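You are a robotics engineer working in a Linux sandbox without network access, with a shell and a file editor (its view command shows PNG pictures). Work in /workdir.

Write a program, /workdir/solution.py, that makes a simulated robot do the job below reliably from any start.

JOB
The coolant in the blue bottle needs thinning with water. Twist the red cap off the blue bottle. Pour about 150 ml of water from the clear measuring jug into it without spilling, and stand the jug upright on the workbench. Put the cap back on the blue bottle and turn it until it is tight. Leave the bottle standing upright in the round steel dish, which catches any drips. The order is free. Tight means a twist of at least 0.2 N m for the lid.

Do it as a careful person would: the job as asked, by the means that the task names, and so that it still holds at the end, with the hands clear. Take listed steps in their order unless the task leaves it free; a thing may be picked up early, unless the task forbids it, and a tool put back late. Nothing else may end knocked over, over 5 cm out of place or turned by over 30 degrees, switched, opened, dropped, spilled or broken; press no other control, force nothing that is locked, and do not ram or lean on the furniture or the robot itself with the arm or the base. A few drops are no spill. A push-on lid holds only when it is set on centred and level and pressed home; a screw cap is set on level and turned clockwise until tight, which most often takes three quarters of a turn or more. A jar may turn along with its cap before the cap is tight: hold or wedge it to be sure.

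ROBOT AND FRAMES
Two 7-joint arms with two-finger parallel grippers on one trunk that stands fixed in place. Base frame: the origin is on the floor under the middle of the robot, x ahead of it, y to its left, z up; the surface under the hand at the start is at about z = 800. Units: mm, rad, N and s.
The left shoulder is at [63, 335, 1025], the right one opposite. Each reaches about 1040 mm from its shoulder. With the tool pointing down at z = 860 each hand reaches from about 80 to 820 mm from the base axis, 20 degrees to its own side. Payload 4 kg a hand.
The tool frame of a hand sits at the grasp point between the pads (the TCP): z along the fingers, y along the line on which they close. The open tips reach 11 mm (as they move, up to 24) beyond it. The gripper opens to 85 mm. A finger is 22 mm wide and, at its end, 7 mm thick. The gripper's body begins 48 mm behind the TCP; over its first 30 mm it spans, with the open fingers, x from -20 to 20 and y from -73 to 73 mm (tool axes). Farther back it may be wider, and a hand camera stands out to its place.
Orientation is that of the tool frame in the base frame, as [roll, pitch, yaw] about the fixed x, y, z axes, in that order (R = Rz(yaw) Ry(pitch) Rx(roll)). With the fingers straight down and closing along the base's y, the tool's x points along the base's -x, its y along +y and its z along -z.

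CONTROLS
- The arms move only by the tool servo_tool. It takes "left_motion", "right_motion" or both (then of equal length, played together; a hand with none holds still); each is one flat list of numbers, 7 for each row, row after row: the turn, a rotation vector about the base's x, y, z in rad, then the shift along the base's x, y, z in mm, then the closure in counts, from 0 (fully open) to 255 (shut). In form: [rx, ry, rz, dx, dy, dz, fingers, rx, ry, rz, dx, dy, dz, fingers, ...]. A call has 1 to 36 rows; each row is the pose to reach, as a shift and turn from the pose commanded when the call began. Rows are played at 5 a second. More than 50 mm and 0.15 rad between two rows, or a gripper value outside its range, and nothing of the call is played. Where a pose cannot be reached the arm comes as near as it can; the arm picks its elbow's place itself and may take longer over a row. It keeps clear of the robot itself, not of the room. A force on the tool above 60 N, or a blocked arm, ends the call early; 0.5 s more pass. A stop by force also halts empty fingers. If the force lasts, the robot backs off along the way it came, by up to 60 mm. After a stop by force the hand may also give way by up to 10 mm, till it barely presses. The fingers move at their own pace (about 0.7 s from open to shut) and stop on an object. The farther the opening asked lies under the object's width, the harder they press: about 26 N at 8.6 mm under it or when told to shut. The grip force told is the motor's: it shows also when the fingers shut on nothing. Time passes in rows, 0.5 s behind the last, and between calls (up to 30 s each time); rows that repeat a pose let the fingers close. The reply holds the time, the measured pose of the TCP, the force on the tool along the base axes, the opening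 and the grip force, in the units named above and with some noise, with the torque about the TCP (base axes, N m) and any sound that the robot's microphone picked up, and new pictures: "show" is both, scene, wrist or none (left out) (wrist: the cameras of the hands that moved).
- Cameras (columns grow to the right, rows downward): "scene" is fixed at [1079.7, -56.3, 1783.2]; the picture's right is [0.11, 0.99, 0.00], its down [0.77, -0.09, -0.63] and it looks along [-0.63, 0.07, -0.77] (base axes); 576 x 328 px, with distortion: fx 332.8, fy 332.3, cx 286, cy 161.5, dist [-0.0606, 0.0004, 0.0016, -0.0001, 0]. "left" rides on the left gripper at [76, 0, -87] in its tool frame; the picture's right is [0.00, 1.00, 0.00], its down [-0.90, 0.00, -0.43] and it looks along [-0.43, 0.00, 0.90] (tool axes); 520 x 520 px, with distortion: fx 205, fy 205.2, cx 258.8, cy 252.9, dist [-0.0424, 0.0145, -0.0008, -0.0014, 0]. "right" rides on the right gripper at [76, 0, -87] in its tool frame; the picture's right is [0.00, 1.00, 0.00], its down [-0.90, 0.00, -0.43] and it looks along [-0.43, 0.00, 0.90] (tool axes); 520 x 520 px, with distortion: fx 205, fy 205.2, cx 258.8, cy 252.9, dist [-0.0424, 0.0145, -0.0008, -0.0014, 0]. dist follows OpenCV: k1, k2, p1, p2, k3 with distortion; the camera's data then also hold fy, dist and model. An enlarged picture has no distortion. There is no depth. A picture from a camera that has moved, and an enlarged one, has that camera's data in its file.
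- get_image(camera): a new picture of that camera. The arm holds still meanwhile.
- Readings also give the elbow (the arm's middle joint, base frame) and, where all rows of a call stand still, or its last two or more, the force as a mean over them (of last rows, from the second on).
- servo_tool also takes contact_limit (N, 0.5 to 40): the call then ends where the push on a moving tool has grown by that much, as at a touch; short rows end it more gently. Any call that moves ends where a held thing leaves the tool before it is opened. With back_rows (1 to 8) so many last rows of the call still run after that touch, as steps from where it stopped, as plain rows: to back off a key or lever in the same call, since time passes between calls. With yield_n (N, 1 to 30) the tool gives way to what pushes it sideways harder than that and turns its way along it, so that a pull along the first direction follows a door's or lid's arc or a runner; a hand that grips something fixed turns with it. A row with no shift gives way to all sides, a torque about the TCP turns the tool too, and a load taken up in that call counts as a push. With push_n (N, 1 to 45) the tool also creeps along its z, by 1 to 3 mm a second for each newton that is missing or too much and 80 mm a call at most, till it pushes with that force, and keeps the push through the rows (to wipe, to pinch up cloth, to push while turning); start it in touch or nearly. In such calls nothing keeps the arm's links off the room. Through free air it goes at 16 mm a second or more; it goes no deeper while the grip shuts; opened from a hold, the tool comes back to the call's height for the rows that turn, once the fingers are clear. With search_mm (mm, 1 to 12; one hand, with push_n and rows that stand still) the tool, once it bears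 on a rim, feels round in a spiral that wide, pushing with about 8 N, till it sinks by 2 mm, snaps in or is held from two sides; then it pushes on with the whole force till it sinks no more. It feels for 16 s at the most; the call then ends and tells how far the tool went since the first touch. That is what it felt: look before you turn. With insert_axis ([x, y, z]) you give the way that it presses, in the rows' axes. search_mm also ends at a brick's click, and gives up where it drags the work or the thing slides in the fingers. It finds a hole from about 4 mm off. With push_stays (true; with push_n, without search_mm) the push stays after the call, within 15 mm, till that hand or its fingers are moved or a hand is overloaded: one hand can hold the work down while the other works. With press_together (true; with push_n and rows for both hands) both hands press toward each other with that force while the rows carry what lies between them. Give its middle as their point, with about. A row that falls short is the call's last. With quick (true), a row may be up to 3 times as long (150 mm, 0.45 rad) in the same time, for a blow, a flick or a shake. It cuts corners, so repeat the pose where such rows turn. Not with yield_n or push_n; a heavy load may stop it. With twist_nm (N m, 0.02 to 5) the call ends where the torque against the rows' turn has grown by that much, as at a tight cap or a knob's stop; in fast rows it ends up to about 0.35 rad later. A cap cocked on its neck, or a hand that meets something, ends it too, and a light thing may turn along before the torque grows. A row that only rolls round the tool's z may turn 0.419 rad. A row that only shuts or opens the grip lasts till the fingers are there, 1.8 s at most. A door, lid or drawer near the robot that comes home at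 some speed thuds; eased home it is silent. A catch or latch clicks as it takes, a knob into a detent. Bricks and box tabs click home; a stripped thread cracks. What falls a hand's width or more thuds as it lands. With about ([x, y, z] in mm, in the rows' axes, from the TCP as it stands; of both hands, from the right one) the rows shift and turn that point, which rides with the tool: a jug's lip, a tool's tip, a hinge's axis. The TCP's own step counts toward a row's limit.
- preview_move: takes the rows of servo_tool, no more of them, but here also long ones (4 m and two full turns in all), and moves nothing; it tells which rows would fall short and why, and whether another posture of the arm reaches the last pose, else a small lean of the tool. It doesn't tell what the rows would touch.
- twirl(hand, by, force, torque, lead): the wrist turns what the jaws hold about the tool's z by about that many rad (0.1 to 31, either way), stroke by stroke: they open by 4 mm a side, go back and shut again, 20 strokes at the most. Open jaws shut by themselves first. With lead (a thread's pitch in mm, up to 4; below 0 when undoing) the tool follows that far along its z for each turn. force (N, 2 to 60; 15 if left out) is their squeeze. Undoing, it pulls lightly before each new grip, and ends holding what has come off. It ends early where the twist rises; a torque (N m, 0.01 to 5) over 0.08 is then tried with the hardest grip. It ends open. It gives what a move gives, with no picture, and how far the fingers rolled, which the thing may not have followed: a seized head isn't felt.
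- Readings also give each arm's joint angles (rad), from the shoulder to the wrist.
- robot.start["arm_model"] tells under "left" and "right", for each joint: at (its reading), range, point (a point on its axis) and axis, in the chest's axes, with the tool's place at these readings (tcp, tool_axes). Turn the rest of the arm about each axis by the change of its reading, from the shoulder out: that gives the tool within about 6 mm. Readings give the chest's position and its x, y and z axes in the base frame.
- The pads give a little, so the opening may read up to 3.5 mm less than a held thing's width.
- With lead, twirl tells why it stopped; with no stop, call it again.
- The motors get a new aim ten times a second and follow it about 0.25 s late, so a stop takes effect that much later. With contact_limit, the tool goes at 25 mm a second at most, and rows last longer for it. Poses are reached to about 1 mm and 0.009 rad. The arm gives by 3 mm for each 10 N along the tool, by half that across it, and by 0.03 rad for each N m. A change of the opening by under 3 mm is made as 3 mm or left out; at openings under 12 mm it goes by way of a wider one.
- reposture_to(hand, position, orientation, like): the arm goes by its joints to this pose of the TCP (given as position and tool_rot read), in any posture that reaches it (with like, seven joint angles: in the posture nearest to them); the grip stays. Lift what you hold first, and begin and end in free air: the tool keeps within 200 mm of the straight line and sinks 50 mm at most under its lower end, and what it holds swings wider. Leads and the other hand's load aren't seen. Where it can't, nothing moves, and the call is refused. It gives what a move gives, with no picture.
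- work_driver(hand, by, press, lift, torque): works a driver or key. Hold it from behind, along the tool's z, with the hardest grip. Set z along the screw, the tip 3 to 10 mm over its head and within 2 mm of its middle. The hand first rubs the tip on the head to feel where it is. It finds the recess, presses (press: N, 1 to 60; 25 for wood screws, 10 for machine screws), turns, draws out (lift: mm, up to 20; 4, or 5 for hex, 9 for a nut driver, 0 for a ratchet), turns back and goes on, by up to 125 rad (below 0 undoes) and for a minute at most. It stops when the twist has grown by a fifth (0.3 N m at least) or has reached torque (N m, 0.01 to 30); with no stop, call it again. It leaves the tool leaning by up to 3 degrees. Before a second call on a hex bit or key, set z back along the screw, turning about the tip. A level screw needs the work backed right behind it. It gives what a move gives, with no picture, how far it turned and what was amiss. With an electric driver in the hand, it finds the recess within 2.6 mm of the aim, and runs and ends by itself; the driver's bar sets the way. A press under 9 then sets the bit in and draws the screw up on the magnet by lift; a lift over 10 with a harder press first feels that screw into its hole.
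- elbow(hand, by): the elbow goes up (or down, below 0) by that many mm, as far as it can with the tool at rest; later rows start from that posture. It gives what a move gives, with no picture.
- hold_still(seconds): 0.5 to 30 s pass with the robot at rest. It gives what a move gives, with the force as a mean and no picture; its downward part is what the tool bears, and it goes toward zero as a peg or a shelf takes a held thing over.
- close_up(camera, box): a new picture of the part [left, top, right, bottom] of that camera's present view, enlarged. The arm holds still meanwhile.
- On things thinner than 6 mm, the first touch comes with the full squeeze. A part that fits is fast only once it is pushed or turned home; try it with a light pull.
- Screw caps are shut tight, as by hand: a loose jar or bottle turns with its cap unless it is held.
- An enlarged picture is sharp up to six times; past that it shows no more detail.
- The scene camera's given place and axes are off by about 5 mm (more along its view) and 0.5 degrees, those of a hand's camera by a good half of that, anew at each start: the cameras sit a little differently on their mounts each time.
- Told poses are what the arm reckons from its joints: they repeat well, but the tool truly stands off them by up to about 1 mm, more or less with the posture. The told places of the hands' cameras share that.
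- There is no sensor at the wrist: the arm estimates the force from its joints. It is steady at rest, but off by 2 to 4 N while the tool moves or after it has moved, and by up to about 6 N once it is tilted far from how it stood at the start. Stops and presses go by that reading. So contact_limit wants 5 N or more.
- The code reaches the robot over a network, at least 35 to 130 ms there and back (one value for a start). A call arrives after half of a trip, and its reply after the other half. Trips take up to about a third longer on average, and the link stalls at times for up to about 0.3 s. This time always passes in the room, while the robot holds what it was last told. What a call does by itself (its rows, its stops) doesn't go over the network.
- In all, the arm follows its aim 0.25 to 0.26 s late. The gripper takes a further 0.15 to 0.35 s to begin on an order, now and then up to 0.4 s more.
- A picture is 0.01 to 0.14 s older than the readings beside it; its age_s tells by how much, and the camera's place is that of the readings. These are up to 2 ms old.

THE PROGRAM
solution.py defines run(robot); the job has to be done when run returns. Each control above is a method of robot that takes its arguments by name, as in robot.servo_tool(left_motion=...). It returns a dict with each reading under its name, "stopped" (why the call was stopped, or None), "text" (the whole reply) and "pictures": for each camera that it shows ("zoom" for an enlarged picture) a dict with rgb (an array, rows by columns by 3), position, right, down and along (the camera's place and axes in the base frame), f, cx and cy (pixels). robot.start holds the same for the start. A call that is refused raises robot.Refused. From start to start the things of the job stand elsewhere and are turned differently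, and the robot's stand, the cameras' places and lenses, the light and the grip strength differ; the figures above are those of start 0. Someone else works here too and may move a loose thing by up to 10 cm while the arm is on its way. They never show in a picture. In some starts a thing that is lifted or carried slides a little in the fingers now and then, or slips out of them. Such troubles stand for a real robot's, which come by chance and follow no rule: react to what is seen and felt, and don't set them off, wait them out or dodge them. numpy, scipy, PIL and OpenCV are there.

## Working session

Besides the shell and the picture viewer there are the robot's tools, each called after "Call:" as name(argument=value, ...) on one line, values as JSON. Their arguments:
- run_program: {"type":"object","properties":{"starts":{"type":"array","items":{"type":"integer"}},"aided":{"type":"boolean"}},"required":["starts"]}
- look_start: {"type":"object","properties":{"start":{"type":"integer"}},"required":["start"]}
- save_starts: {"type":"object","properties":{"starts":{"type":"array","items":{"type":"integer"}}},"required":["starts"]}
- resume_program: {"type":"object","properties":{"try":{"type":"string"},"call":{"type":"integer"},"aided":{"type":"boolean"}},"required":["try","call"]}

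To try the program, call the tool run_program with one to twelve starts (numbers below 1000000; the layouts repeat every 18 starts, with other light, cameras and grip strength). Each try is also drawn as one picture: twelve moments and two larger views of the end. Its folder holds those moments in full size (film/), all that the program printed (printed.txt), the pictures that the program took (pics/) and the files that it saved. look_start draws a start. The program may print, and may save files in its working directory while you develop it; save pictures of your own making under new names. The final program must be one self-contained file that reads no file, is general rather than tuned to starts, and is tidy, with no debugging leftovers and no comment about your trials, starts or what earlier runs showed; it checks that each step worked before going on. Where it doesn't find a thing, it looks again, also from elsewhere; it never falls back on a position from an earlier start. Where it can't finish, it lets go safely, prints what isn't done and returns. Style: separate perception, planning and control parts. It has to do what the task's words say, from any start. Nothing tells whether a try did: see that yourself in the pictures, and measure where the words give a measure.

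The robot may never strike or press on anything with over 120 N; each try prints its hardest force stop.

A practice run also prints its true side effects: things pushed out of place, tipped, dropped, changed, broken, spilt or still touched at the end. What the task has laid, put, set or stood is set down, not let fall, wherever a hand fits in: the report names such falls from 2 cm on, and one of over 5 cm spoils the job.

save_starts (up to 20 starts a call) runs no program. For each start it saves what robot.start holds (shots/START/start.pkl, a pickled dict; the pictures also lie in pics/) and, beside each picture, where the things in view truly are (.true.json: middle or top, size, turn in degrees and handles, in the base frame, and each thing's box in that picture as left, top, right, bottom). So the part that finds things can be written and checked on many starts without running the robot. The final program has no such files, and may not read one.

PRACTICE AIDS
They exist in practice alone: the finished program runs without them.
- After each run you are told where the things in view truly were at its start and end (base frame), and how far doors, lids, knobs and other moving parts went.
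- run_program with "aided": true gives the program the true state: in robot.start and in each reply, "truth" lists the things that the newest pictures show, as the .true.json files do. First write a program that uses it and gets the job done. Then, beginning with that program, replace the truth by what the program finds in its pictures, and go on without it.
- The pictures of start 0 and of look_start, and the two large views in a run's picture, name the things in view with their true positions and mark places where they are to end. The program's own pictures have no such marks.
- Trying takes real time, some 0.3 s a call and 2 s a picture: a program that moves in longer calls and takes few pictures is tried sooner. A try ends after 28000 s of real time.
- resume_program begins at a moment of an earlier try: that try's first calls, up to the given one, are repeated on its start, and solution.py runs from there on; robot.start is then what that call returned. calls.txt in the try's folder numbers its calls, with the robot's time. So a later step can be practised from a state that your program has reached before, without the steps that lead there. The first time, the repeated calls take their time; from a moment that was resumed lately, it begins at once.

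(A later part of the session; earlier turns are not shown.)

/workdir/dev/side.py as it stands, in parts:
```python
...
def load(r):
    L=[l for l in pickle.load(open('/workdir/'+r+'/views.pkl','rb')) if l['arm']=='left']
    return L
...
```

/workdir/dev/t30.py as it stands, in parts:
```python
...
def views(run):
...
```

```bash
cd /workdir && ls runs/025_start122; cut -c1-220 runs/025_start122/log.txt | head -120
```

```text
calls.txt
film
film.png
log.txt
pics
printed.txt
solution.py
views.pkl
[5 t16] locate_jug  err [-0.3 -3.9] -0.2 s1.00 ([485.0, -255.0, 872.0], 94.0, 0)
[7 t20] locate_bottle  err [ 1.4 -3.7] 0.5 ([488.0, -78.0, 911.0], 155.0, 0)
[12 t23] locate_bottle  err [ 1.4 -3.5] 0.5 ([488.0, -78.0, 911.0], 155.0, 0)
  INJECT A
[15 t27] take_bottle False err [-43.6  51.5] 0.5 ([488.0, -78.0, 911.0], 155.0, 0)
[17 t29] locate_bottle  err [ 2.2 -4.8] -0.5 ([488.0, -78.0, 911.0], 155.0, 0)
[23 t37] take_bottle True err [ 0.9 -1.7] -0.5 ([489.0, -79.0, 912.0], 155.0, 1)
  [28 t48] servo_tool feel<lower<set_down | touch  R [480.5, 19.8, 1027.6] 38.8
[32 t54] locate_bottle  err [ 2.4 -4. ] -0.5 ([481.0, 20.0, 911.0], 86.0, 0)
[42 t68] calibrate_camera True err [ 0.6 -0.3] -0.5 ([481.0, 20.0, 911.0], 86.0, 0)
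  INJECT B
[47 t78] grasp_side False err [ 0.6 -0.3] -0.5 ([481.0, 20.0, 911.0], 86.0, 0) 85.1 Lmount [0. 0. 0.]
[52 t87] locate_jug  err [ 0.3 -0.3] -0.3 s0.99 ([485.0, -255.0, 872.0], 94.0, 0)
[54 t90] locate_bottle  err [0.2 0.6] -0.5 ([481.0, 20.0, 911.0], 86.0, 0)
[59 t92] locate_bottle  err [0.3 0.2] -0.5 ([481.0, 20.0, 911.0], 86.0, 0)
[69 t107] calibrate_camera True err [ 0.6 -0.2] -0.5 ([481.0, 20.0, 911.0], 86.0, 0)
[80 t118] grasp_side True err [ 0.9 -0.2] -0.5 ([481.0, 20.0, 912.0], 86.0, 0) 56.6 Lmount [ 2.3  1.6 -0.6]
  [87 t161] twirl twirl<uncap | it has come off its thread and is still held ['fingers rolled: -5.777', 'strokes: 4'] R [482.2, 19.8, 1037.3] 38.8
  SLIDE [87 t161] coolant bottle [ 0.1 -0.   8. ] 0 38.8 twirl<uncap
  [93 t186] servo_tool feel<lower<set_down | touch  R [592.8, -60.6, 837.3] 38.8
  [94 t187] servo_tool feel<lower<set_down | touch  R [592.9, -60.6, 837.3] 38.8
[96 t190] park_cap  
[97 t190] cap_on_neck  
[97 t190] uncap  
[103 t198] locate_jug  err [ 0.6 -0.6] -0.6 s0.99 ([485.0, -255.0, 872.0], 94.0, 0)
  INJECT C
[107 t206] confirm_jug False 
[114 t215] locate_jug  err [ 0.7 -0.8] -0.7 s0.99 ([485.0, -255.0, 872.0], 94.0, 0)
[118 t224] confirm_jug True 
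[121 t230] take  
[127 t248] measure_hold True hold [-0.   0.   1.1] pitch 0.1 w49.8 tilt 0.3 z 155 err [ 1.6  0.1 -0.9] T1
[127 t248] gauge 323.4 
  INJECT D
  [128 t254] servo_tool pour<_d<<lambda> |  ['right hand out of reach, approached as far as the arm can: row 28 (row 28: joint 1 at its end (1 is at the shoulder); short by 6.0 mm and 0.017 rad)'] R [622.8, -31.4, 1143.4
  [133 t274] servo_tool feel<lower<put_back | touch  R [482.4, -191.3, 908.6] 49.8
[135 t277] put_back  
[139 t284] locate_jug  err [ 0.7 -0.9] -0.5 s0.99 ([486.0, -253.0, 872.0], 94.0, 0)
[143 t293] confirm_jug True 
[146 t299] take  
[152 t316] measure_hold True hold [0.  0.  0.9] pitch -0.2 w50.2 tilt 0.6 z 155 err [ 2.1  0.5 -0.9] T1
[152 t316] gauge 324.2 
  [153 t322] servo_tool pour<_d<<lambda> |  ['right hand out of reach, approached as far as the arm can: row 28 (row 28: joint 1 at its end (1 is at the shoulder); short by 3.0 mm and 0.0 rad)'] R [621.8, -29.5, 1143.1] 
  [158 t343] servo_tool feel<lower<put_back | touch  R [483.2, -190.5, 907.8] 50.2
[160 t346] put_back  
[164 t353] locate_jug  err [ 0.8 -1.4] -0.8 s0.99 ([487.0, -251.0, 872.0], 95.0, 0)
[168 t362] confirm_jug True 
[171 t368] take  
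[177 t384] measure_hold True hold [-0.1  0.   0.6] pitch -0.2 w49.8 tilt 0.2 z 154 err [ 2.   0.7 -0.4] T0
[177 t384] gauge 322.7 
  [178 t391] servo_tool pour<_d<<lambda> |  ['right hand out of reach, approached as far as the arm can: row 28 (row 28: joint 1 at its end (1 is at the shoulder); short by 5.0 mm and 0.017 rad)'] R [623.2, -30.1, 1142.8
  [183 t410] servo_tool feel<lower<put_back | touch  R [482.9, -189.2, 908.3] 49.8
[185 t412] put_back  
[189 t420] locate_jug  err [ 0.7 -1. ] -1.0 s1.00 ([487.0, -250.0, 872.0], 96.0, 0)
[193 t429] confirm_jug True 
[196 t435] take  
[202 t451] measure_hold True hold [-0.1  0.   1.6] pitch 0.4 w49.8 tilt 0.4 z 152 err [ 2.   0.1 -1.1] T1
[202 t451] gauge 321.9 
  [203 t458] servo_tool pour<_d<<lambda> |  ['right hand out of reach, approached as far as the arm can: row 28 (row 28: joint 1 at its end (1 is at the shoulder); short by 7.0 mm and 0.017 rad)'] R [622.9, -33.3, 1143.6
  [208 t476] servo_tool feel<lower<put_back | touch  R [482.0, -187.7, 909.3] 49.8
[210 t479] put_back  
[214 t487] locate_jug  err [ 0.2 -0.9] -1.0 s1.00 ([487.0, -249.0, 872.0], 96.0, 0)
[218 t496] confirm_jug True 
[221 t502] take  
[227 t518] measure_hold True hold [-0.2  0.   1.9] pitch -0.1 w50.2 tilt 0.3 z 153 err [ 2.2  0.1 -0.8] T0
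[227 t518] gauge 324.6 
  [228 t525] servo_tool pour<_d<<lambda> |  ['right hand out of reach, approached as far as the arm can: row 28 (row 28: joint 1 at its end (1 is at the shoulder); short by 5.0 mm and 0.017 rad)'] R [621.8, -31.3, 1144.2
  [233 t543] servo_tool feel<lower<put_back | touch  R [481.8, -187.0, 909.3] 50.2
[235 t546] put_back  
[239 t554] locate_jug  err [ 1.1 -0.9] -0.8 s1.00 ([487.0, -248.0, 872.0], 96.0, 0)
[243 t562] confirm_jug True 
[246 t569] take  
[252 t585] measure_hold True hold [-0.1  0.   0.7] pitch -0.1 w49.8 tilt 0.5 z 155 err [ 1.6  0.2 -0.5] T1
[252 t585] gauge 323.5 
  [253 t592] servo_tool pour<_d<<lambda> |  ['right hand out of reach, approached as far as the arm can: row 28 (row 28: joint 1 at its end (1 is at the shoulder); short by 6.0 mm and 0.017 rad)'] R [623.9, -31.6, 1143.6
  [258 t610] servo_tool feel<lower<put_back | touch  R [483.0, -185.3, 908.1] 49.8
[260 t613] put_back  
[264 t621] locate_jug  err [0.9 0.4] -0.4 s1.00 ([488.0, -247.0, 872.0], 96.0, 0)
[268 t630] confirm_jug True 
[271 t636] take  
[277 t652] measure_hold True hold [0.  0.  1.3] pitch -0.1 w49.8 tilt 0.2 z 154 err [ 1.9  0.1 -1. ] T0
[277 t652] gauge 323.6 
  [278 t658] servo_tool pour<_d<<lambda> |  ['right hand out of reach, approached as far as the arm can: row 28 (row 28: joint 1 at its end (1 is at the shoulder); short by 7.0 mm and 0.017 rad)'] R [623.4, -32.3, 1143.0
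  [283 t677] servo_tool feel<lower<put_back | touch  R [482.5, -182.9, 908.3] 49.8
[285 t680] put_back  
[289 t688] locate_jug  err [ 0.8 -1.2] -0.4 s1.00 ([488.0, -244.0, 872.0], 96.0, 0)
[293 t696] confirm_jug True 
[296 t702] take  
[302 t718] measure_hold True hold [-0.4  0.   0.9] pitch -0.0 w49.8 tilt 0.3 z 154 err [ 2.4  0.8 -0.4] T1
[302 t718] gauge 324.2 
  [303 t725] servo_tool pour<_d<<lambda> |  ['right hand out of reach, approached as far as the arm can: row 28 (row 28: joint 1 at its end (1 is at the shoulder); short by 7.0 mm and 0.017 rad)'] R [623.8, -32.6, 1143.0
  [308 t745] servo_tool feel<lower<put_back | touch  R [482.3, -181.9, 908.0] 49.8
[310 t748] put_back  
[314 t756] locate_jug  err [ 0.5 -0.1] -1.2 s0.99 ([488.0, -243.0, 872.0], 97.0, 0)
[318 t764] confirm_jug True 
[321 t770] take  
[327 t786] measure_hold True hold [-0.4  0.   1.3] pitch 0.0 w49.8 tilt 0.2 z 153 err [ 2.3  0.6 -1.1] T0
[327 t786] gauge 324.1 
  [328 t793] servo_tool pour<_d<<lambda> |  ['right hand out of reach, approached as far as the arm can: row 28 (row 28: joint 1 at its end (1 is at the shoulder); short by 7.0 mm and 0.017 rad)'] R [623.1, -32.6, 1143.3
  [333 t811] servo_tool feel<lower<put_back | touch  R [482.6, -180.0, 908.6] 49.8
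[335 t814] put_back  
[339 t822] locate_jug  err [ 0.7 -1. ] -1.1 s0.99 ([489.0, -241.0, 872.0], 98.0, 0)
[343 t830] confirm_jug True 
[346 t836] take  
[352 t852] measure_hold True hold [-0.3  0.   1.3] pitch 0.0 w49.8 tilt 0.2 z 153 err [ 1.8  0.2 -0.5] T1
[352 t852] gauge 323.0 
  [353 t859] servo_tool pour<_d<<lambda> |  ['right hand out of reach, approached as far as the arm can: row 28 (row 28: joint 1 at its end (1 is at the shoulder); short by 5.0 mm and 0.0 rad)'] R [623.1, -30.7, 1144.3] 
  [358 t878] servo_tool feel<lower<put_back | touch  R [482.5, -179.7, 908.2] 49.8
[360 t880] put_back  
cpu 17.7
```

```bash
cd /workdir && cut -c1-220 runs/025_start123/log.txt | head -60; echo ------; cut -c1-200 runs/025_start125/log.txt | sed -n 20,120p
```

```text
[6 t18] locate_jug  err [-4.5 -3.8] 0.3 s1.00 ([472.0, -364.0, 872.0], 53.0, 0)
[8 t20] locate_bottle  err [-2.1 -4.2] 1.0 ([449.0, -168.0, 911.0], -38.0, 0)
[13 t24] locate_bottle  err [-2.2 -4.2] 1.0 ([449.0, -168.0, 911.0], -38.0, 0)
  INJECT A
[16 t26] take_bottle False err [-47.2  50.8] 1.0 ([449.0, -168.0, 911.0], -38.0, 0)
[18 t28] locate_bottle  err [-0.5 -5.3] 0.5 ([449.0, -168.0, 911.0], -38.0, 0)
[24 t35] take_bottle True err [-1.2 -2.8] -0.5 ([450.0, -169.0, 912.0], -37.0, 1)
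  [29 t47] servo_tool feel<lower<set_down | touch  R [480.2, 20.5, 1028.4] 38.9
[33 t52] locate_bottle  err [-0.8 -3.7] 0.0 ([482.0, 21.0, 911.0], -95.0, 0)
[43 t67] calibrate_camera True err [-0.9  0.1] 0.0 ([482.0, 21.0, 911.0], -95.0, 0)
  INJECT B
[48 t78] grasp_side False err [-0.9  0.1] 0.0 ([482.0, 21.0, 911.0], -95.0, 0) 85.1 Lmount [0. 0. 0.]
[53 t86] locate_jug  err [-1.6 -0.2] 0.4 s0.99 ([472.0, -364.0, 872.0], 53.0, 0)
[55 t90] locate_bottle  err [-0.7  1.2] -0.5 ([482.0, 21.0, 911.0], -95.0, 0)
[60 t92] locate_bottle  err [-0.8  0.2] 0.0 ([482.0, 21.0, 911.0], -95.0, 0)
  [65 t96] servo_tool sweep<travel<calibrate_camera |  ['right hand out of reach, approached as far as the arm can: row 5 (row 5: joint 1 at its end (1 is at the shoulder); short by 12.0 mm and 0.105 rad)'] R [463.8, 4.8
cpu 2.7
------
  [93 t191] servo_tool feel<lower<set_down | touch  R [586.7, -58.2, 823.9] 39.1
[95 t193] park_cap  
[96 t193] cap_on_neck  
[96 t193] uncap  
[102 t203] locate_jug  err [-1.   0.1] -0.2 s1.00 ([484.0, -393.0, 872.0], -68.0, 0)
  INJECT C
[105 t207] confirm_jug False 
[123 t232] locate_jug  err [-1.3  0.4] -0.2 s1.00 ([484.0, -393.0, 872.0], -68.0, 0)
[126 t237] confirm_jug True 
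[129 t243] take  
[135 t259] measure_hold True hold [-0.4  0.   2.5] pitch 0.2 w49.9 tilt 0.3 z 152 err [ 2.5  1.6 -1. ] T0
[138 t264] measure_hold True hold [-0.3  0.   2.2] pitch 0.3 w49.9 tilt 0.2 z 146 err [ 2.4  1.4 -1.4] T0
[138 t264] gauge 381.8 
  INJECT D
  [139 t271] servo_tool pour<_d<<lambda> |  ['right hand out of reach, approached as far as the arm can: row 28 (row 28: joint 1 at its end (1 is at the shoulder); short by 8.0 mm and 0.017 rad)'] R [
  [144 t290] servo_tool feel<lower<put_back | touch  R [507.4, -451.1, 909.0] 49.9
[146 t292] put_back  
[149 t296] locate_jug  err [-0.9  0.1] -0.2 s1.00 ([485.0, -392.0, 872.0], -68.0, 0)
[152 t301] confirm_jug True 
[155 t307] take  
[161 t323] measure_hold True hold [-0.1  0.   2.3] pitch 0.2 w50.4 tilt 0.2 z 153 err [ 2.6  2.  -1.9] T1
[164 t327] measure_hold True hold [-0.2  0.   2.2] pitch 0.2 w50.4 tilt 0.2 z 146 err [ 2.3  1.9 -2. ] T0
[164 t327] gauge 384.6 
  [165 t334] servo_tool pour<_d<<lambda> |  ['right hand out of reach, approached as far as the arm can: row 28 (row 28: joint 1 at its end (1 is at the shoulder); short by 9.0 mm and 0.017 rad)'] R [
  [170 t352] servo_tool feel<lower<put_back | touch  R [508.2, -450.8, 908.3] 50.4
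[172 t355] put_back  
[175 t359] locate_jug  err [-1.8 -0.1] -0.2 s1.00 ([486.0, -393.0, 872.0], -67.0, 0)
[178 t363] confirm_jug True 
[181 t369] take  
[187 t385] measure_hold True hold [-0.3  0.   2.2] pitch -0.0 w50.4 tilt 0.3 z 153 err [ 1.8  1.5 -1.3] T0
[190 t389] measure_hold True hold [-0.2  0.   2. ] pitch 0.1 w50.4 tilt 0.2 z 147 err [ 2.3  1.5 -0.9] T0
[190 t389] gauge 382.3 
  [191 t396] servo_tool pour<_d<<lambda> |  ['right hand out of reach, approached as far as the arm can: row 28 (row 28: joint 1 at its end (1 is at the shoulder); short by 10.0 mm and 0.017 rad)'] R 
  [196 t414] servo_tool feel<lower<put_back | touch  R [508.9, -451.8, 908.7] 50.4
[198 t417] put_back  
[201 t420] locate_jug  err [-1.8 -0.1] -0.0 s1.00 ([486.0, -394.0, 872.0], -67.0, 0)
[204 t425] confirm_jug True 
[207 t431] take  
[213 t448] measure_hold True hold [-0.3  0.   1.7] pitch 0.2 w50.8 tilt 0.3 z 153 err [ 2.1  1.1 -1.7] T0
[216 t452] measure_hold True hold [-0.2  0.   1.7] pitch 0.2 w50.8 tilt 0.1 z 146 err [ 2.   1.4 -1.6] T0
[216 t452] gauge 381.9 
  [217 t459] servo_tool pour<_d<<lambda> |  ['right hand out of reach, approached as far as the arm can: row 28 (row 28: joint 1 at its end (1 is at the shoulder); short by 10.0 mm and 0.017 rad)'] R 
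  [222 t477] servo_tool feel<lower<put_back | touch  R [509.6, -452.7, 908.0] 50.8
[224 t480] put_back  
[227 t484] locate_jug  err [-1.9 -0.1] 0.4 s1.00 ([486.0, -395.0, 872.0], -67.0, 0)
[230 t488] confirm_jug True 
[233 t494] take  
[239 t511] measure_hold True hold [-0.   0.   1.4] pitch 0.3 w50.8 tilt 0.1 z 153 err [ 2.1  0.8 -1.9] T0
[242 t515] measure_hold True hold [0.1 0.  1.4] pitch 0.3 w50.8 tilt 0.1 z 147 err [ 2.5  1.4 -1.8] T0
[242 t515] gauge 382.2 
  [243 t522] servo_tool pour<_d<<lambda> |  ['right hand out of reach, approached as far as the arm can: row 28 (row 28: joint 1 at its end (1 is at the shoulder); short by 10.0 mm and 0.017 rad)'] R 
  [248 t540] servo_tool feel<lower<put_back | touch  R [508.9, -453.1, 907.7] 50.8
[250 t543] put_back  
[253 t547] locate_jug  err [-1.3 -0.5] -0.5 s1.00 ([485.0, -395.0, 872.0], -66.0, 0)
[256 t551] confirm_jug True 
[259 t557] take  
[265 t573] measure_hold True hold [-0.3  0.   1.5] pitch 0.1 w50.4 tilt 0.1 z 153 err [ 1.8  1.3 -1. ] T0
[268 t577] measure_hold True hold [-0.2  0.   1.4] pitch 0.2 w50.4 tilt 0.1 z 147 err [ 1.9  2.  -1.5] T0
[268 t577] gauge 380.8 
  [269 t584] servo_tool pour<_d<<lambda> |  ['right hand out of reach, approached as far as the arm can: row 27 (row 27: joint 1 at its end (1 is at the shoulder); short by 3.0 mm and 0.0 rad)'] R [62
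  [274 t602] servo_tool feel<lower<put_back | touch  R [509.2, -453.4, 908.3] 50.4
[276 t605] put_back  
[279 t610] locate_jug  err [-0.9 -0.1] -0.1 s0.99 ([484.0, -396.0, 872.0], -66.0, 0)
[282 t614] confirm_jug True 
[285 t620] take  
[291 t637] measure_hold True hold [0.  0.  2.5] pitch 0.3 w50.4 tilt 0.4 z 152 err [ 2.1  1.6 -1.7] T0
[294 t641] measure_hold True hold [-0.3  0.   2.4] pitch 0.2 w50.4 tilt 0.1 z 147 err [ 1.9  1.5 -1. ] T0
[294 t641] gauge 383.1 
  [295 t648] servo_tool pour<_d<<lambda> |  ['right hand out of reach, approached as far as the arm can: row 28 (row 28: joint 1 at its end (1 is at the shoulder); short by 9.0 mm and 0.017 rad)'] R [
  [300 t668] servo_tool feel<lower<put_back | touch  R [509.5, -453.9, 908.8] 50.4
[302 t670] put_back  
[305 t675] locate_jug  err [-1.2 -0.4] 0.3 s0.99 ([485.0, -396.0, 872.0], -66.0, 0)
[308 t680] confirm_jug True 
[311 t686] take  
[317 t702] measure_hold True hold [0.1 0.  2.8] pitch 0.0 w50.4 tilt 0.1 z 151 err [ 1.8  1.2 -1.8] T1
[320 t707] measure_hold True hold [-0.3  0.   2.9] pitch 0.2 w50.4 tilt 0.0 z 147 err [ 2.5  0.7 -1.6] T1
[320 t707] gauge 382.7 
  [321 t714] servo_tool pour<_d<<lambda> |  ['right hand out of reach, approached as far as the arm can: row 28 (row 28: joint 1 at its end (1 is at the shoulder); short by 10.0 mm and 0.017 rad)'] R 
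  [326 t733] servo_tool feel<lower<put_back | touch  R [510.6, -453.4, 908.8] 50.4
[328 t736] put_back  
[331 t739] locate_jug  err [-0.9 -0.7] -0.5 s0.99 ([485.0, -396.0, 872.0], -64.0, 0)
[334 t744] confirm_jug True 
[337 t750] take  
[343 t766] measure_hold True hold [-0.   0.   2.4] pitch -0.1 w50.4 tilt 0.3 z 153 err [ 2.6  1.8 -1.8] T0
[346 t770] measure_hold True hold [-0.2  0.   2.1] pitch -0.1 w50.4 tilt 0.3 z 146 err [ 2.1  1.2 -0.9] T0
[346 t770] gauge 383.4 
  [347 t777] servo_tool pour<_d<<lambda> |  ['right hand out of reach, approached as far as the arm can: row 28 (row 28: joint 1 at its end (1 is at the shoulder); short by 10.0 mm and 0.017 rad)'] R 
  [352 t796] servo_tool feel<lower<put_back | touch  R [512.3, -454.1, 908.4] 50.4
[354 t799] put_back  
[357 t803] locate_jug  err [-1.7 -0. ] -0.1 s0.98 ([486.0, -397.0, 872.0], -64.0, 0)
[360 t807] confirm_jug True 
[363 t813] take  
[369 t829] measure_hold True hold [-0.6  0.   2. ] pitch -0.0 w50.4 tilt 0.1 z 153 err [ 2.2  1.9 -1.1] T0
[372 t834] measure_hold True hold [-0.4  0.   1.7] pitch -0.0 w50.4 tilt 0.2 z 146 err [ 2.4  1.5 -1.2] T0
[372 t834] gauge 382.2 
  [373 t840] servo_tool pour<_d<<lambda> |  ['right hand out of reach, approached as far as the arm can: row 28 (row 28: joint 1 at its end (1 is at the shoulder); short by 7.0 mm and 0.017 rad)'] R [
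  [378 t860] servo_tool feel<lower<put_back | touch  R [512.9, -453.4, 908.2] 49.9
[380 t863] put_back  
cpu 26.2
```

```bash
cd /workdir && python3 - <<'E'
import pickle, numpy as np
s=pickle.load(open('shots/0/start.pkl','rb'))
for h in ('right','left'):
    m=s['arm_model'][h]
    print(h)
    for k,v in m.items(): print(' ',k,v)
E
grep -n "out of reach" runs/025_start12[25]/log.txt | head -2
cat > dev/joints.py <<'E'
import pickle, sys, numpy as np
for d in sys.argv[1:]:
    L=pickle.load(open(d+'/views.pkl','rb'))
    print(d)
    last=None
    for v in L:
        r=v['readings']; q=r['right_joint angles']
        if q!=last: print(f"{v['n']:4d} {v['tag'][:48]:48s}", np.round(q,2), np.round(r['right_elbow']), np.round(r['right_position']))
        last=q
E
python3 dev/joints.py runs/025_start122 | head -50
```

```text
right
  at [0.48363, 0.02705, -0.02094, 1.22679, 0.00087, 1.88845, 2.63719]
  range [[-3.05433, 3.05433], [-2.19911, 2.19911], [-3.05433, 3.05433], [0.03491, 2.53073], [-3.05433, 3.05433], [-2.04204, 2.04204], [-3.05433, 3.05433]]
  point [[60.0, -330.0, -128.4], [62.5, -334.8, 0.0], [70.5, -337.8, 210.3], [72.4, -329.5, 420.6], [242.7, -228.3, 485.6], [330.8, -179.5, 518.6], [330.6, -179.4, 351.2]]
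  axis [[0.0, 0.0, 1.0], [-0.4649, 0.8853, 0.0], [-0.0239, -0.0125, -0.9996], [-0.4833, 0.8754, 0.0006], [-0.8319, -0.4591, -0.3117], [-0.4831, 0.8755, -0.0002], [0.0004, 0.0004, 1.0]]
  slides [False, False, False, False, False, False, False]
  tcp [330.6, -179.5, 209.1]
  tool_axes [[-1.0, 0.0001, 0.0004], [0.0001, 1.0, -0.0004], [-0.0004, -0.0004, -1.0]]
left
  at [0.55152, 0.21206, -0.14259, 1.01369, 0.03211, 1.91829, 2.46231]
  range [[-3.05433, 3.05433], [-2.19911, 2.19911], [-3.05433, 3.05433], [0.03491, 2.53073], [-3.05433, 3.05433], [-2.04204, 2.04204], [-3.05433, 3.05433]]
  point [[60.0, 330.0, -128.4], [62.8, 334.6, 0.0], [103.9, 316.8, 205.7], [137.5, 288.7, 411.5], [285.8, 160.5, 482.6], [363.2, 97.7, 518.6], [363.0, 97.7, 351.2]]
  axis [[0.0, 0.0, -1.0], [0.5239, 0.8518, 0.0], [0.1792, -0.1103, 0.9776], [0.637, 0.7703, -0.0299], [0.7312, -0.5914, 0.3401], [0.6288, 0.7776, 0.0002], [-0.0002, 0.0005, -1.0]]
  slides [False, False, False, False, False, False, False]
  tcp [363.0, 97.8, 209.1]
  tool_axes [[-1.0, 0.0008, 0.0002], [0.0008, 1.0, 0.0005], [-0.0002, 0.0005, -1.0]]
runs/025_start122/log.txt:34:  [128 t254] servo_tool pour<_d<<lambda> |  ['right hand out of reach, approached as far as the arm can: row 28 (row 28: joint 1 at its end (1 is at the shoulder); short by 6.0 mm and 0.017 rad)'] R [622.8, -31.4, 1143.4] 50.2
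runs/025_start122/log.txt:42:  [153 t322] servo_tool pour<_d<<lambda> |  ['right hand out of reach, approached as far as the arm can: row 28 (row 28: joint 1 at its end (1 is at the shoulder); short by 3.0 mm and 0.0 rad)'] R [621.8, -29.5, 1143.1] 50.2
runs/025_start122
   5 inspect<locate_jug<_c                            [ 0.83 -0.13  0.6   1.82  0.13  0.99 -0.12] [  29. -374. 1442.] [ 462. -274. 1120.]
   7 inspect<locate_bottle<bring_bottle               [ 0.94  0.06  0.44  1.66 -0.03  0.99  0.04] [  81. -311. 1445.] [ 464.  -88. 1120.]
  10 bring_bottle<steady_bottle                       [ 1.07  0.16  0.47  1.36 -0.11  1.19  0.09] [  99. -270. 1439.] [ 456.    0. 1180.]
  12 inspect<locate_bottle<bring_bottle               [ 0.99  0.04  0.51  1.67 -0.06  0.99  0.06] [  77. -315. 1445.] [ 463.  -96. 1120.]
  15 sight_cap<confirm_cap<_b                         [ 0.93  0.44  0.44  1.23 -0.18  1.51  0.42] [ 174. -187. 1404.] [ 445.  -27. 1074.]
  17 inspect<locate_bottle<bring_bottle               [ 1.11  0.02  0.46  1.7  -0.02  0.98  0.01] [  71. -322. 1445.] [ 418.  -46. 1119.]
  20 sight_cap<confirm_cap<_b                         [ 0.8   0.46  0.48  1.21 -0.21  1.52  0.58] [ 198. -198. 1400.] [ 490.  -83. 1073.]
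  32 inspect<locate_bottle<bring_bottle               [ 1.15  0.18  0.56  1.54 -0.14  1.01  0.12] [  98. -262. 1438.] [4.56e+02 1.00e+00 1.12e+03]
  36 sight_cap<calibrate_camera<steady_bottle         [ 1.12  0.2   0.61  1.1  -0.18  1.44  0.13] [ 105. -253. 1436.] [ 458.   -5. 1249.]
  38 sight_cap<calibrate_camera<steady_bottle         [ 0.82  0.59  0.29  0.97 -0.16  1.6   1.67] [ 226. -161. 1373.] [ 483.   16. 1071.]
  40 sight_cap<calibrate_camera<steady_bottle         [ 0.88  0.57  0.65  1.06 -0.34  1.61  0.36] [ 212. -156. 1377.] [ 508.  -51. 1077.]
  42 sight_cap<calibrate_camera<steady_bottle         [ 1.11  0.7   0.99  0.99 -0.57  1.7  -1.21] [ 190.  -88. 1343.] [ 483.   17. 1070.]
  44 sight_cap<confirm_cap<_b                         [ 1.11  0.7   0.99  0.99 -0.57  1.7  -1.21] [ 190.  -88. 1344.] [ 483.   17. 1070.]
  52 inspect<locate_jug<_c                            [ 1.36 -0.28  0.95  1.84  0.38  1.05 -0.38] [  45. -439. 1431.] [ 454. -278. 1120.]
  54 inspect<locate_bottle<bring_bottle               [ 1.49  0.24  1.04  1.55 -0.32  1.04  0.28] [  77. -226. 1432.] [ 457.   -0. 1120.]
  57 bring_bottle<steady_bottle                       [ 1.48  0.22  1.03  1.37 -0.29  1.22  0.24] [  78. -235. 1435.] [ 455.   -0. 1180.]
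  59 inspect<locate_bottle<bring_bottle               [ 1.49  0.24  1.04  1.55 -0.33  1.04  0.28] [  77. -226. 1432.] [ 457.   -0. 1120.]
  63 sight_cap<calibrate_camera<steady_bottle         [ 1.39  0.26  1.05  1.1  -0.35  1.47  0.24] [  89. -217. 1429.] [ 458.    0. 1250.]
  65 sight_cap<calibrate_camera<steady_bottle         [ 0.98  0.62  0.63  0.99 -0.35  1.63  1.8 ] [ 204. -127. 1364.] [ 481.   20. 1070.]
  67 sight_cap<calibrate_camera<steady_bottle         [ 1.02  0.64  0.97  1.06 -0.52  1.67  0.49] [ 201. -117. 1359.] [ 505.  -46. 1077.]
  69 sight_cap<calibrate_camera<steady_bottle         [ 1.2   0.8   1.3   1.   -0.78  1.79 -1.1 ] [ 180.  -50. 1315.] [ 480.   21. 1071.]
  71 sight_cap<confirm_cap<_b                         [ 1.2   0.79  1.3   1.   -0.78  1.79 -1.09] [ 181.  -50. 1315.] [ 481.   20. 1071.]
  73 sight_cap<confirm_cap<_b                         [ 1.2   0.79  1.3   1.   -0.78  1.79 -1.09] [ 180.  -50. 1315.] [ 481.   21. 1071.]
  75 sight_cap<confirm_cap<_b                         [ 1.2   0.79  1.3   1.   -0.78  1.79 -1.09] [ 181.  -50. 1315.] [ 481.   20. 1071.]
  83 sight_cap<confirm_cap<_b                         [ 1.11  0.7   0.99  0.98 -0.57  1.7   0.36] [ 190.  -89. 1344.] [ 483.   19. 1073.]
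  97 cap_on_neck<uncap                                [ 0.81  0.9   0.75  1.17 -0.6   1.29 -0.97] [ 294.  -95. 1284.] [592. -61. 883.]
 100 add<pour_water                                   [ 1.12  0.18  0.53  1.54 -0.13  1.    0.11] [  99. -263. 1438.] [ 458.    0. 1120.]
 103 inspect<locate_jug<_c                            [ 0.97 -0.17  0.7   1.83  0.18  1.   -0.17] [  28. -389. 1440.] [ 455. -274. 1120.]
 107 confirm_jug<take<add                             [ 0.62  0.54  0.4   1.26 -0.2   1.38  2.97] [ 243. -208. 1384.] [ 542. -132. 1014.]
 111 inspect<locate_jug<_c                            [ 1.24  0.07  1.09  1.68 -0.11  0.99  0.11] [  79. -300. 1444.] [ 516. -216. 1120.]
 114 inspect<locate_jug<_c                            [ 1.23 -0.23  0.87  1.84  0.3   1.03 -0.28] [  37. -417. 1436.] [ 455. -275. 1121.]
 118 confirm_jug<take<add                             [ 2.63 -0.79  1.62  1.56  0.79  1.54  2.17] [ 322. -462. 1327.] [ 482. -192. 1012.]
 127 measure_hold<gauge<add                           [ 3.   -0.91  2.09  0.65  0.78  1.83  1.13] [ 387. -362. 1288.] [ 659. -230. 1063.]
 139 inspect<locate_jug<_c                            [ 1.36 -0.28  0.94  1.85  0.39  1.04 -0.38] [  45. -439. 1431.] [ 455. -274. 1120.]
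 143 confirm_jug<take<add                             [ 2.65 -0.91  1.46  1.56  0.91  1.66  2.06] [ 355. -476. 1287.] [ 482. -191. 1013.]
 152 measure_hold<gauge<add                           [ 2.97 -0.96  1.9   0.65  0.94  1.88  1.09] [ 397. -373. 1273.] [ 658. -230. 1063.]
 164 inspect<locate_jug<_c                            [ 1.35 -0.26  0.95  1.83  0.36  1.04 -0.34] [  46. -432. 1433.] [ 456. -272. 1120.]
 168 confirm_jug<take<add                             [ 2.65 -0.91  1.47  1.55  0.9   1.66  2.08] [ 355. -475. 1288.] [ 484. -190. 1012.]
 177 measure_hold<gauge<add                           [ 2.97 -0.94  1.92  0.67  0.92  1.86  1.08] [ 394. -373. 1277.] [ 659. -230. 1063.]
 189 inspect<locate_jug<_c                            [ 1.37 -0.26  0.96  1.84  0.37  1.03 -0.35] [  48. -432. 1433.] [ 458. -271. 1119.]
 193 confirm_jug<take<add                             [ 2.66 -0.9   1.48  1.56  0.9   1.66  2.09] [ 353. -473. 1291.] [ 483. -189. 1012.]
 202 measure_hold<gauge<add                           [ 2.97 -0.95  1.92  0.66  0.92  1.86  1.09] [ 395. -373. 1276.] [ 659. -230. 1062.]
 214 inspect<locate_jug<_c                            [ 1.39 -0.26  0.96  1.84  0.38  1.04 -0.37] [  49. -434. 1432.] [ 458. -270. 1120.]
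 218 confirm_jug<take<add                             [ 2.66 -0.91  1.47  1.56  0.91  1.66  2.09] [ 355. -472. 1290.] [ 482. -187. 1013.]
 227 measure_hold<gauge<add                           [ 2.96 -0.95  1.9   0.68  0.93  1.86  1.08] [ 395. -376. 1276.] [ 659. -230. 1063.]
 239 inspect<locate_jug<_c                            [ 1.4  -0.27  0.97  1.83  0.37  1.04 -0.35] [  50. -436. 1432.] [ 458. -269. 1120.]
 243 confirm_jug<take<add                             [ 2.67 -0.92  1.46  1.55  0.91  1.68  2.09] [ 359. -470. 1286.] [ 483. -186. 1013.]
 252 measure_hold<gauge<add                           [ 2.98 -0.96  1.9   0.65  0.95  1.88  1.09] [ 398. -371. 1273.] [ 659. -230. 1063.]
 264 inspect<locate_jug<_c                            [ 1.38 -0.25  0.97  1.83  0.35  1.04 -0.33] [  49. -430. 1434.] [ 458. -267. 1121.]Exception ignored on flushing sys.stdout:
BrokenPipeError: [Errno 32] Broken pipe
```

```bash
cd /workdir && python3 dev/joints.py runs/025_start123; python3 dev/joints.py runs/023_start108; grep -l "at its end" runs/0*/log.txt
```

```text
runs/025_start123
   4 inspect<locate_jug<_c                            [ 0.95 -0.17  0.41  1.86  0.12  1.   -0.12] [  24. -390. 1440.] [ 405. -160. 1120.]
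   6 inspect<locate_jug<_c                            [ 0.73 -0.23  0.66  1.87  0.25  1.02 -0.25] [  -4. -396. 1436.] [ 437. -374. 1119.]
   8 inspect<locate_bottle<bring_bottle               [ 0.96 -0.15  0.47  1.84  0.13  0.99 -0.12] [  30. -383. 1441.] [ 424. -176. 1120.]
  11 bring_bottle<steady_bottle                       [ 1.    0.16  0.39  1.36 -0.1   1.19  0.08] [ 102. -275. 1440.] [ 4.56e+02 -1.00e+00  1.18e+03]
  13 inspect<locate_bottle<bring_bottle               [ 0.97 -0.18  0.48  1.86  0.14  1.   -0.13] [  23. -394. 1439.] [ 416. -186. 1119.]
  16 sight_cap<confirm_cap<_b                         [ 0.94  0.23  0.5   1.53 -0.12  1.41  0.3 ] [ 124. -253. 1434.] [ 402. -117. 1073.]
  18 inspect<locate_bottle<bring_bottle               [ 1.03 -0.21  0.37  1.89  0.14  1.   -0.16] [  22. -406. 1437.] [ 374. -135. 1119.]
  21 sight_cap<confirm_cap<_b                         [ 0.87  0.29  0.67  1.48 -0.18  1.44  0.52] [ 145. -240. 1427.] [ 448. -173. 1073.]
  33 inspect<locate_bottle<bring_bottle               [ 1.24  0.18  0.67  1.56 -0.18  1.    0.15] [  92. -258. 1438.] [ 4.540e+02 -1.000e+00  1.118e+03]
  37 sight_cap<calibrate_camera<steady_bottle         [ 1.2   0.21  0.71  1.1  -0.21  1.44  0.14] [ 100. -248. 1436.] [ 456.   -3. 1251.]
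  39 sight_cap<calibrate_camera<steady_bottle         [ 0.86  0.59  0.37  0.98 -0.2   1.6   1.7 ] [ 218. -154. 1373.] [ 481.   17. 1071.]
  41 sight_cap<calibrate_camera<steady_bottle         [ 0.92  0.58  0.72  1.08 -0.37  1.61  0.39] [ 206. -149. 1375.] [ 504.  -49. 1075.]
  43 sight_cap<calibrate_camera<steady_bottle         [ 1.14  0.71  1.06  1.   -0.61  1.71 -1.19] [ 185.  -80. 1340.] [ 481.   17. 1071.]
  45 sight_cap<confirm_cap<_b                         [ 1.14  0.71  1.06  1.   -0.61  1.71 -1.18] [ 185.  -81. 1340.] [ 481.   17. 1071.]
  47 sight_cap<confirm_cap<_b                         [ 1.14  0.71  1.06  1.   -0.61  1.71 -1.18] [ 185.  -81. 1340.] [ 481.   17. 1071.]
  53 inspect<locate_jug<_c                            [ 1.37 -0.5   0.9   1.89  0.66  1.23 -0.7 ] [  29. -525. 1397.] [ 427. -375. 1120.]
  55 inspect<locate_bottle<bring_bottle               [ 2.86 -0.35  1.84  1.56  0.51  1.08 -0.39] [ 198. -356. 1422.] [4.56e+02 1.00e+00 1.12e+03]
  58 bring_bottle<steady_bottle                       [ 2.84 -0.34  1.79  1.39  0.47  1.24 -0.33] [ 191. -356. 1424.] [ 4.55e+02 -1.00e+00  1.18e+03]
  60 inspect<locate_bottle<bring_bottle               [ 2.86 -0.36  1.83  1.55  0.51  1.08 -0.39] [ 202. -357. 1420.] [ 456.    2. 1120.]
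  64 sight_cap<calibrate_camera<steady_bottle         [ 2.98 -0.35  1.83  1.12  0.5   1.48 -0.29] [ 200. -340. 1422.] [ 4.570e+02 -1.000e+00  1.249e+03]
runs/023_start108
   5 inspect<locate_jug<bring_bottle                  [ 0.11 -0.24 -0.06  1.92 -0.03  1.01  0.04] [ -39. -346. 1434.] [ 400. -260. 1120.]
   7 inspect<locate_bottle<bring_bottle               [ 0.32  0.18 -0.28  1.53  0.08  0.99 -0.06] [ 132. -312. 1439.] [ 501.  -62. 1119.]
  10 bring_bottle<steady_bottle                       [ 0.42  0.18 -0.35  1.34  0.09  1.19 -0.06] [ 130. -305. 1439.] [ 456.    0. 1179.]
  12 inspect<locate_bottle<bring_bottle               [ 0.31  0.18 -0.28  1.53  0.06  1.   -0.05] [ 130. -314. 1439.] [ 498.  -64. 1120.]
  15 sight_cap<confirm_cap<take_cap                   [ 0.39  0.6  -0.32  0.97  0.18  1.59  0.32] [ 280. -245. 1374.] [ 526.  -48. 1074.]
  27 inspect<locate_bottle<bring_bottle               [ 0.52  0.21 -0.25  1.49  0.08  1.   -0.06] [ 137. -292. 1437.] [ 457.   19. 1120.]
  31 sight_cap<calibrate_camera<steady_bottle         [ 0.55  0.24 -0.26  1.03  0.09  1.43 -0.05] [ 147. -284. 1434.] [ 456.   18. 1249.]
  33 sight_cap<calibrate_camera<steady_bottle         [ 0.52  0.67 -0.5   0.88  0.3   1.64  1.4 ] [ 289. -208. 1356.] [ 481.   40. 1072.]
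  35 sight_cap<calibrate_camera<steady_bottle         [ 0.51  0.57 -0.16  0.99  0.08  1.58  0.07] [ 260. -223. 1379.] [ 506.  -26. 1076.]
  37 sight_cap<calibrate_camera<steady_bottle         [ 0.79  0.62  0.16  0.9  -0.1   1.62 -1.52] [ 238. -159. 1365.] [ 480.   40. 1070.]
  39 sight_cap<confirm_cap<grasp_side                 [ 0.79  0.62  0.16  0.9  -0.1   1.62 -1.51] [ 238. -159. 1365.] [ 480.   39. 1071.]
  41 sight_cap<confirm_cap<grasp_side                 [ 0.79  0.62  0.16  0.9  -0.1   1.62 -1.51] [ 238. -159. 1366.] [ 480.   39. 1071.]
  43 sight_cap<confirm_cap<grasp_side                 [ 0.79  0.62  0.16  0.9  -0.1   1.62 -1.51] [ 238. -159. 1365.] [ 480.   39. 1070.]
  46 sight_cap<confirm_cap<grasp_side                 [ 0.79  0.62  0.16  0.9  -0.1   1.62 -1.51] [ 238. -159. 1365.] [ 480.   39. 1071.]
  51 sight_cap<confirm_cap<take_cap                   [ 0.64  0.62 -0.17  0.91  0.1   1.61 -0.06] [ 258. -188. 1368.] [ 480.   38. 1073.]
  65 cap_on_neck<uncap                                [ 0.54  0.85  0.09  1.13 -0.07  1.17 -1.3 ] [ 334. -173. 1303.] [590. -42. 868.]
  68 add<pour_water                                   [ 0.52  0.21 -0.25  1.49  0.09  1.   -0.07] [ 137. -292. 1437.] [ 457.   18. 1120.]
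  71 inspect<locate_jug<take                          [ 0.23 -0.25  0.01  1.93 -0.01  1.01  0.02] [ -39. -359. 1433.] [ 396. -252. 1120.]
  74 confirm_jug<take<add                             [ 0.08  0.04 -0.05  1.93  0.    1.17 -1.03] [  78. -334. 1445.] [ 363. -291. 1012.]
  84 measure_hold<gauge<add                           [ 0.06  0.83 -0.49  0.6   0.36  1.76  1.24] [ 368. -318. 1311.] [ 657. -211. 1064.]
  86 measure_hold<pour<add                            [ 0.66  0.46 -0.31  1.34  0.99  0.99  0.25] [ 210. -219. 1402.] [ 612.   39. 1136.]
  98 measure_hold<gauge<add                           [ 0.09  0.88 -0.48  0.46  0.36  1.87  1.27] [ 382. -308. 1295.] [ 657. -212. 1071.]
 101 measure_hold<gauge<add                           [ 0.13  0.93 -0.46  0.27  0.38  2.01  1.31] [ 394. -292. 1278.] [ 657. -211. 1091.]
 112 inspect<locate_jug<stand_jug                     [ 0.24 -0.24  0.01  1.92  0.    1.02  0.  ] [ -37. -359. 1433.] [ 395. -252. 1120.]
 114 sight_cap<inspect<locate_loose_cap               [ 0.39  0.3  -0.14  1.36  0.06  1.03 -0.04] [ 178. -287. 1426.] [ 562.  -57. 1121.]
 117 sight_cap<confirm_cap<take_cap                   [ 0.49  0.85 -0.02  1.13  0.02  1.16 -0.53] [ 342. -186. 1302.] [592. -42. 868.]
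 125 seat_cap<recap                                   [ 0.71  0.62 -0.01  0.95  0.    1.57 -0.81] [ 250. -174. 1367.] [ 481.   39. 1058.]
 133 cap_on_neck<tighten_cap<recap                    [ 0.78  0.62  0.12  0.91 -0.06  1.62 -1.36] [ 237. -161. 1367.] [ 478.   40. 1072.]
 138 sight_dish<locate_dish<stand_in_dish             [ 0.29  0.41 -0.05  1.19  0.03  1.09 -0.02] [ 223. -287. 1410.] [ 645. -136. 1120.]
 140 sight_dish<locate_dish<stand_in_dish             [ 0.02  0.79  0.04  0.65 -0.04  1.05  0.02] [ 359. -328. 1320.] [ 860. -316. 1116.]
 142 sight_dish<locate_dish<stand_in_dish             [ 0.12 -0.21 -0.08  1.9  -0.03  1.01  0.04] [ -27. -345. 1436.] [ 408. -250. 1119.]
 144 sight_dish<locate_dish<stand_in_dish             [-0.16 -0.62  0.08  2.09  0.12  1.23 -0.18] [-183. -296. 1367.] [ 248. -410. 1120.]
 147 sight_dish<locate_dish<stand_in_dish             [ 0.14  0.56 -0.19  0.98  0.14  1.17 -0.07] [ 280. -304. 1383.] [ 708. -177. 1119.]
 150 inspect<locate_bottle<stand_in_dish              [ 0.41  0.22 -0.4   1.48  0.13  1.01 -0.1 ] [ 145. -300. 1436.] [ 456.   18. 1121.]
 153 sight_cap<confirm_cap<take_cap                   [ 0.67  0.39 -0.25  1.35  0.34  1.15 -0.74] [ 189. -235. 1414.] [ 476.   38. 1072.]
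 160 sight_dish<carry_to_dish<stand_in_dish           [ 0.34  0.51 -0.23  1.25  0.24  1.06 -0.36] [ 254. -268. 1393.] [ 615.  -73. 1047.]
 163 confirm_dish<carry_to_dish<stand_in_dish         [ 0.15  0.71 -0.22  0.77  0.18  1.32 -0.07] [ 330. -294. 1345.] [ 731. -167. 1088.]
 169 sight_dish<locate_dish<in_dish                   [ 0.12  0.55 -0.24  0.98  0.15  1.18 -0.08] [ 279. -310. 1384.] [ 704. -174. 1121.]
runs/018_start20/log.txt
runs/018_start22/log.txt
runs/018_start24/log.txt
runs/018_start26/log.txt
runs/018_start43/log.txt
runs/019_start19/log.txt
runs/019_start20/log.txt
runs/019_start22/log.txt
runs/019_start24/log.txt
runs/019_start26/log.txt
runs/019_start43/log.txt
runs/020_start19/log.txt
runs/022_start19/log.txt
runs/022_start20/log.txt
runs/022_start22/log.txt
runs/022_start24/log.txt
runs/022_start26/log.txt
runs/022_start43/log.txt
runs/025_start122/log.txt
runs/025_start123/log.txt
runs/025_start125/log.txt
```

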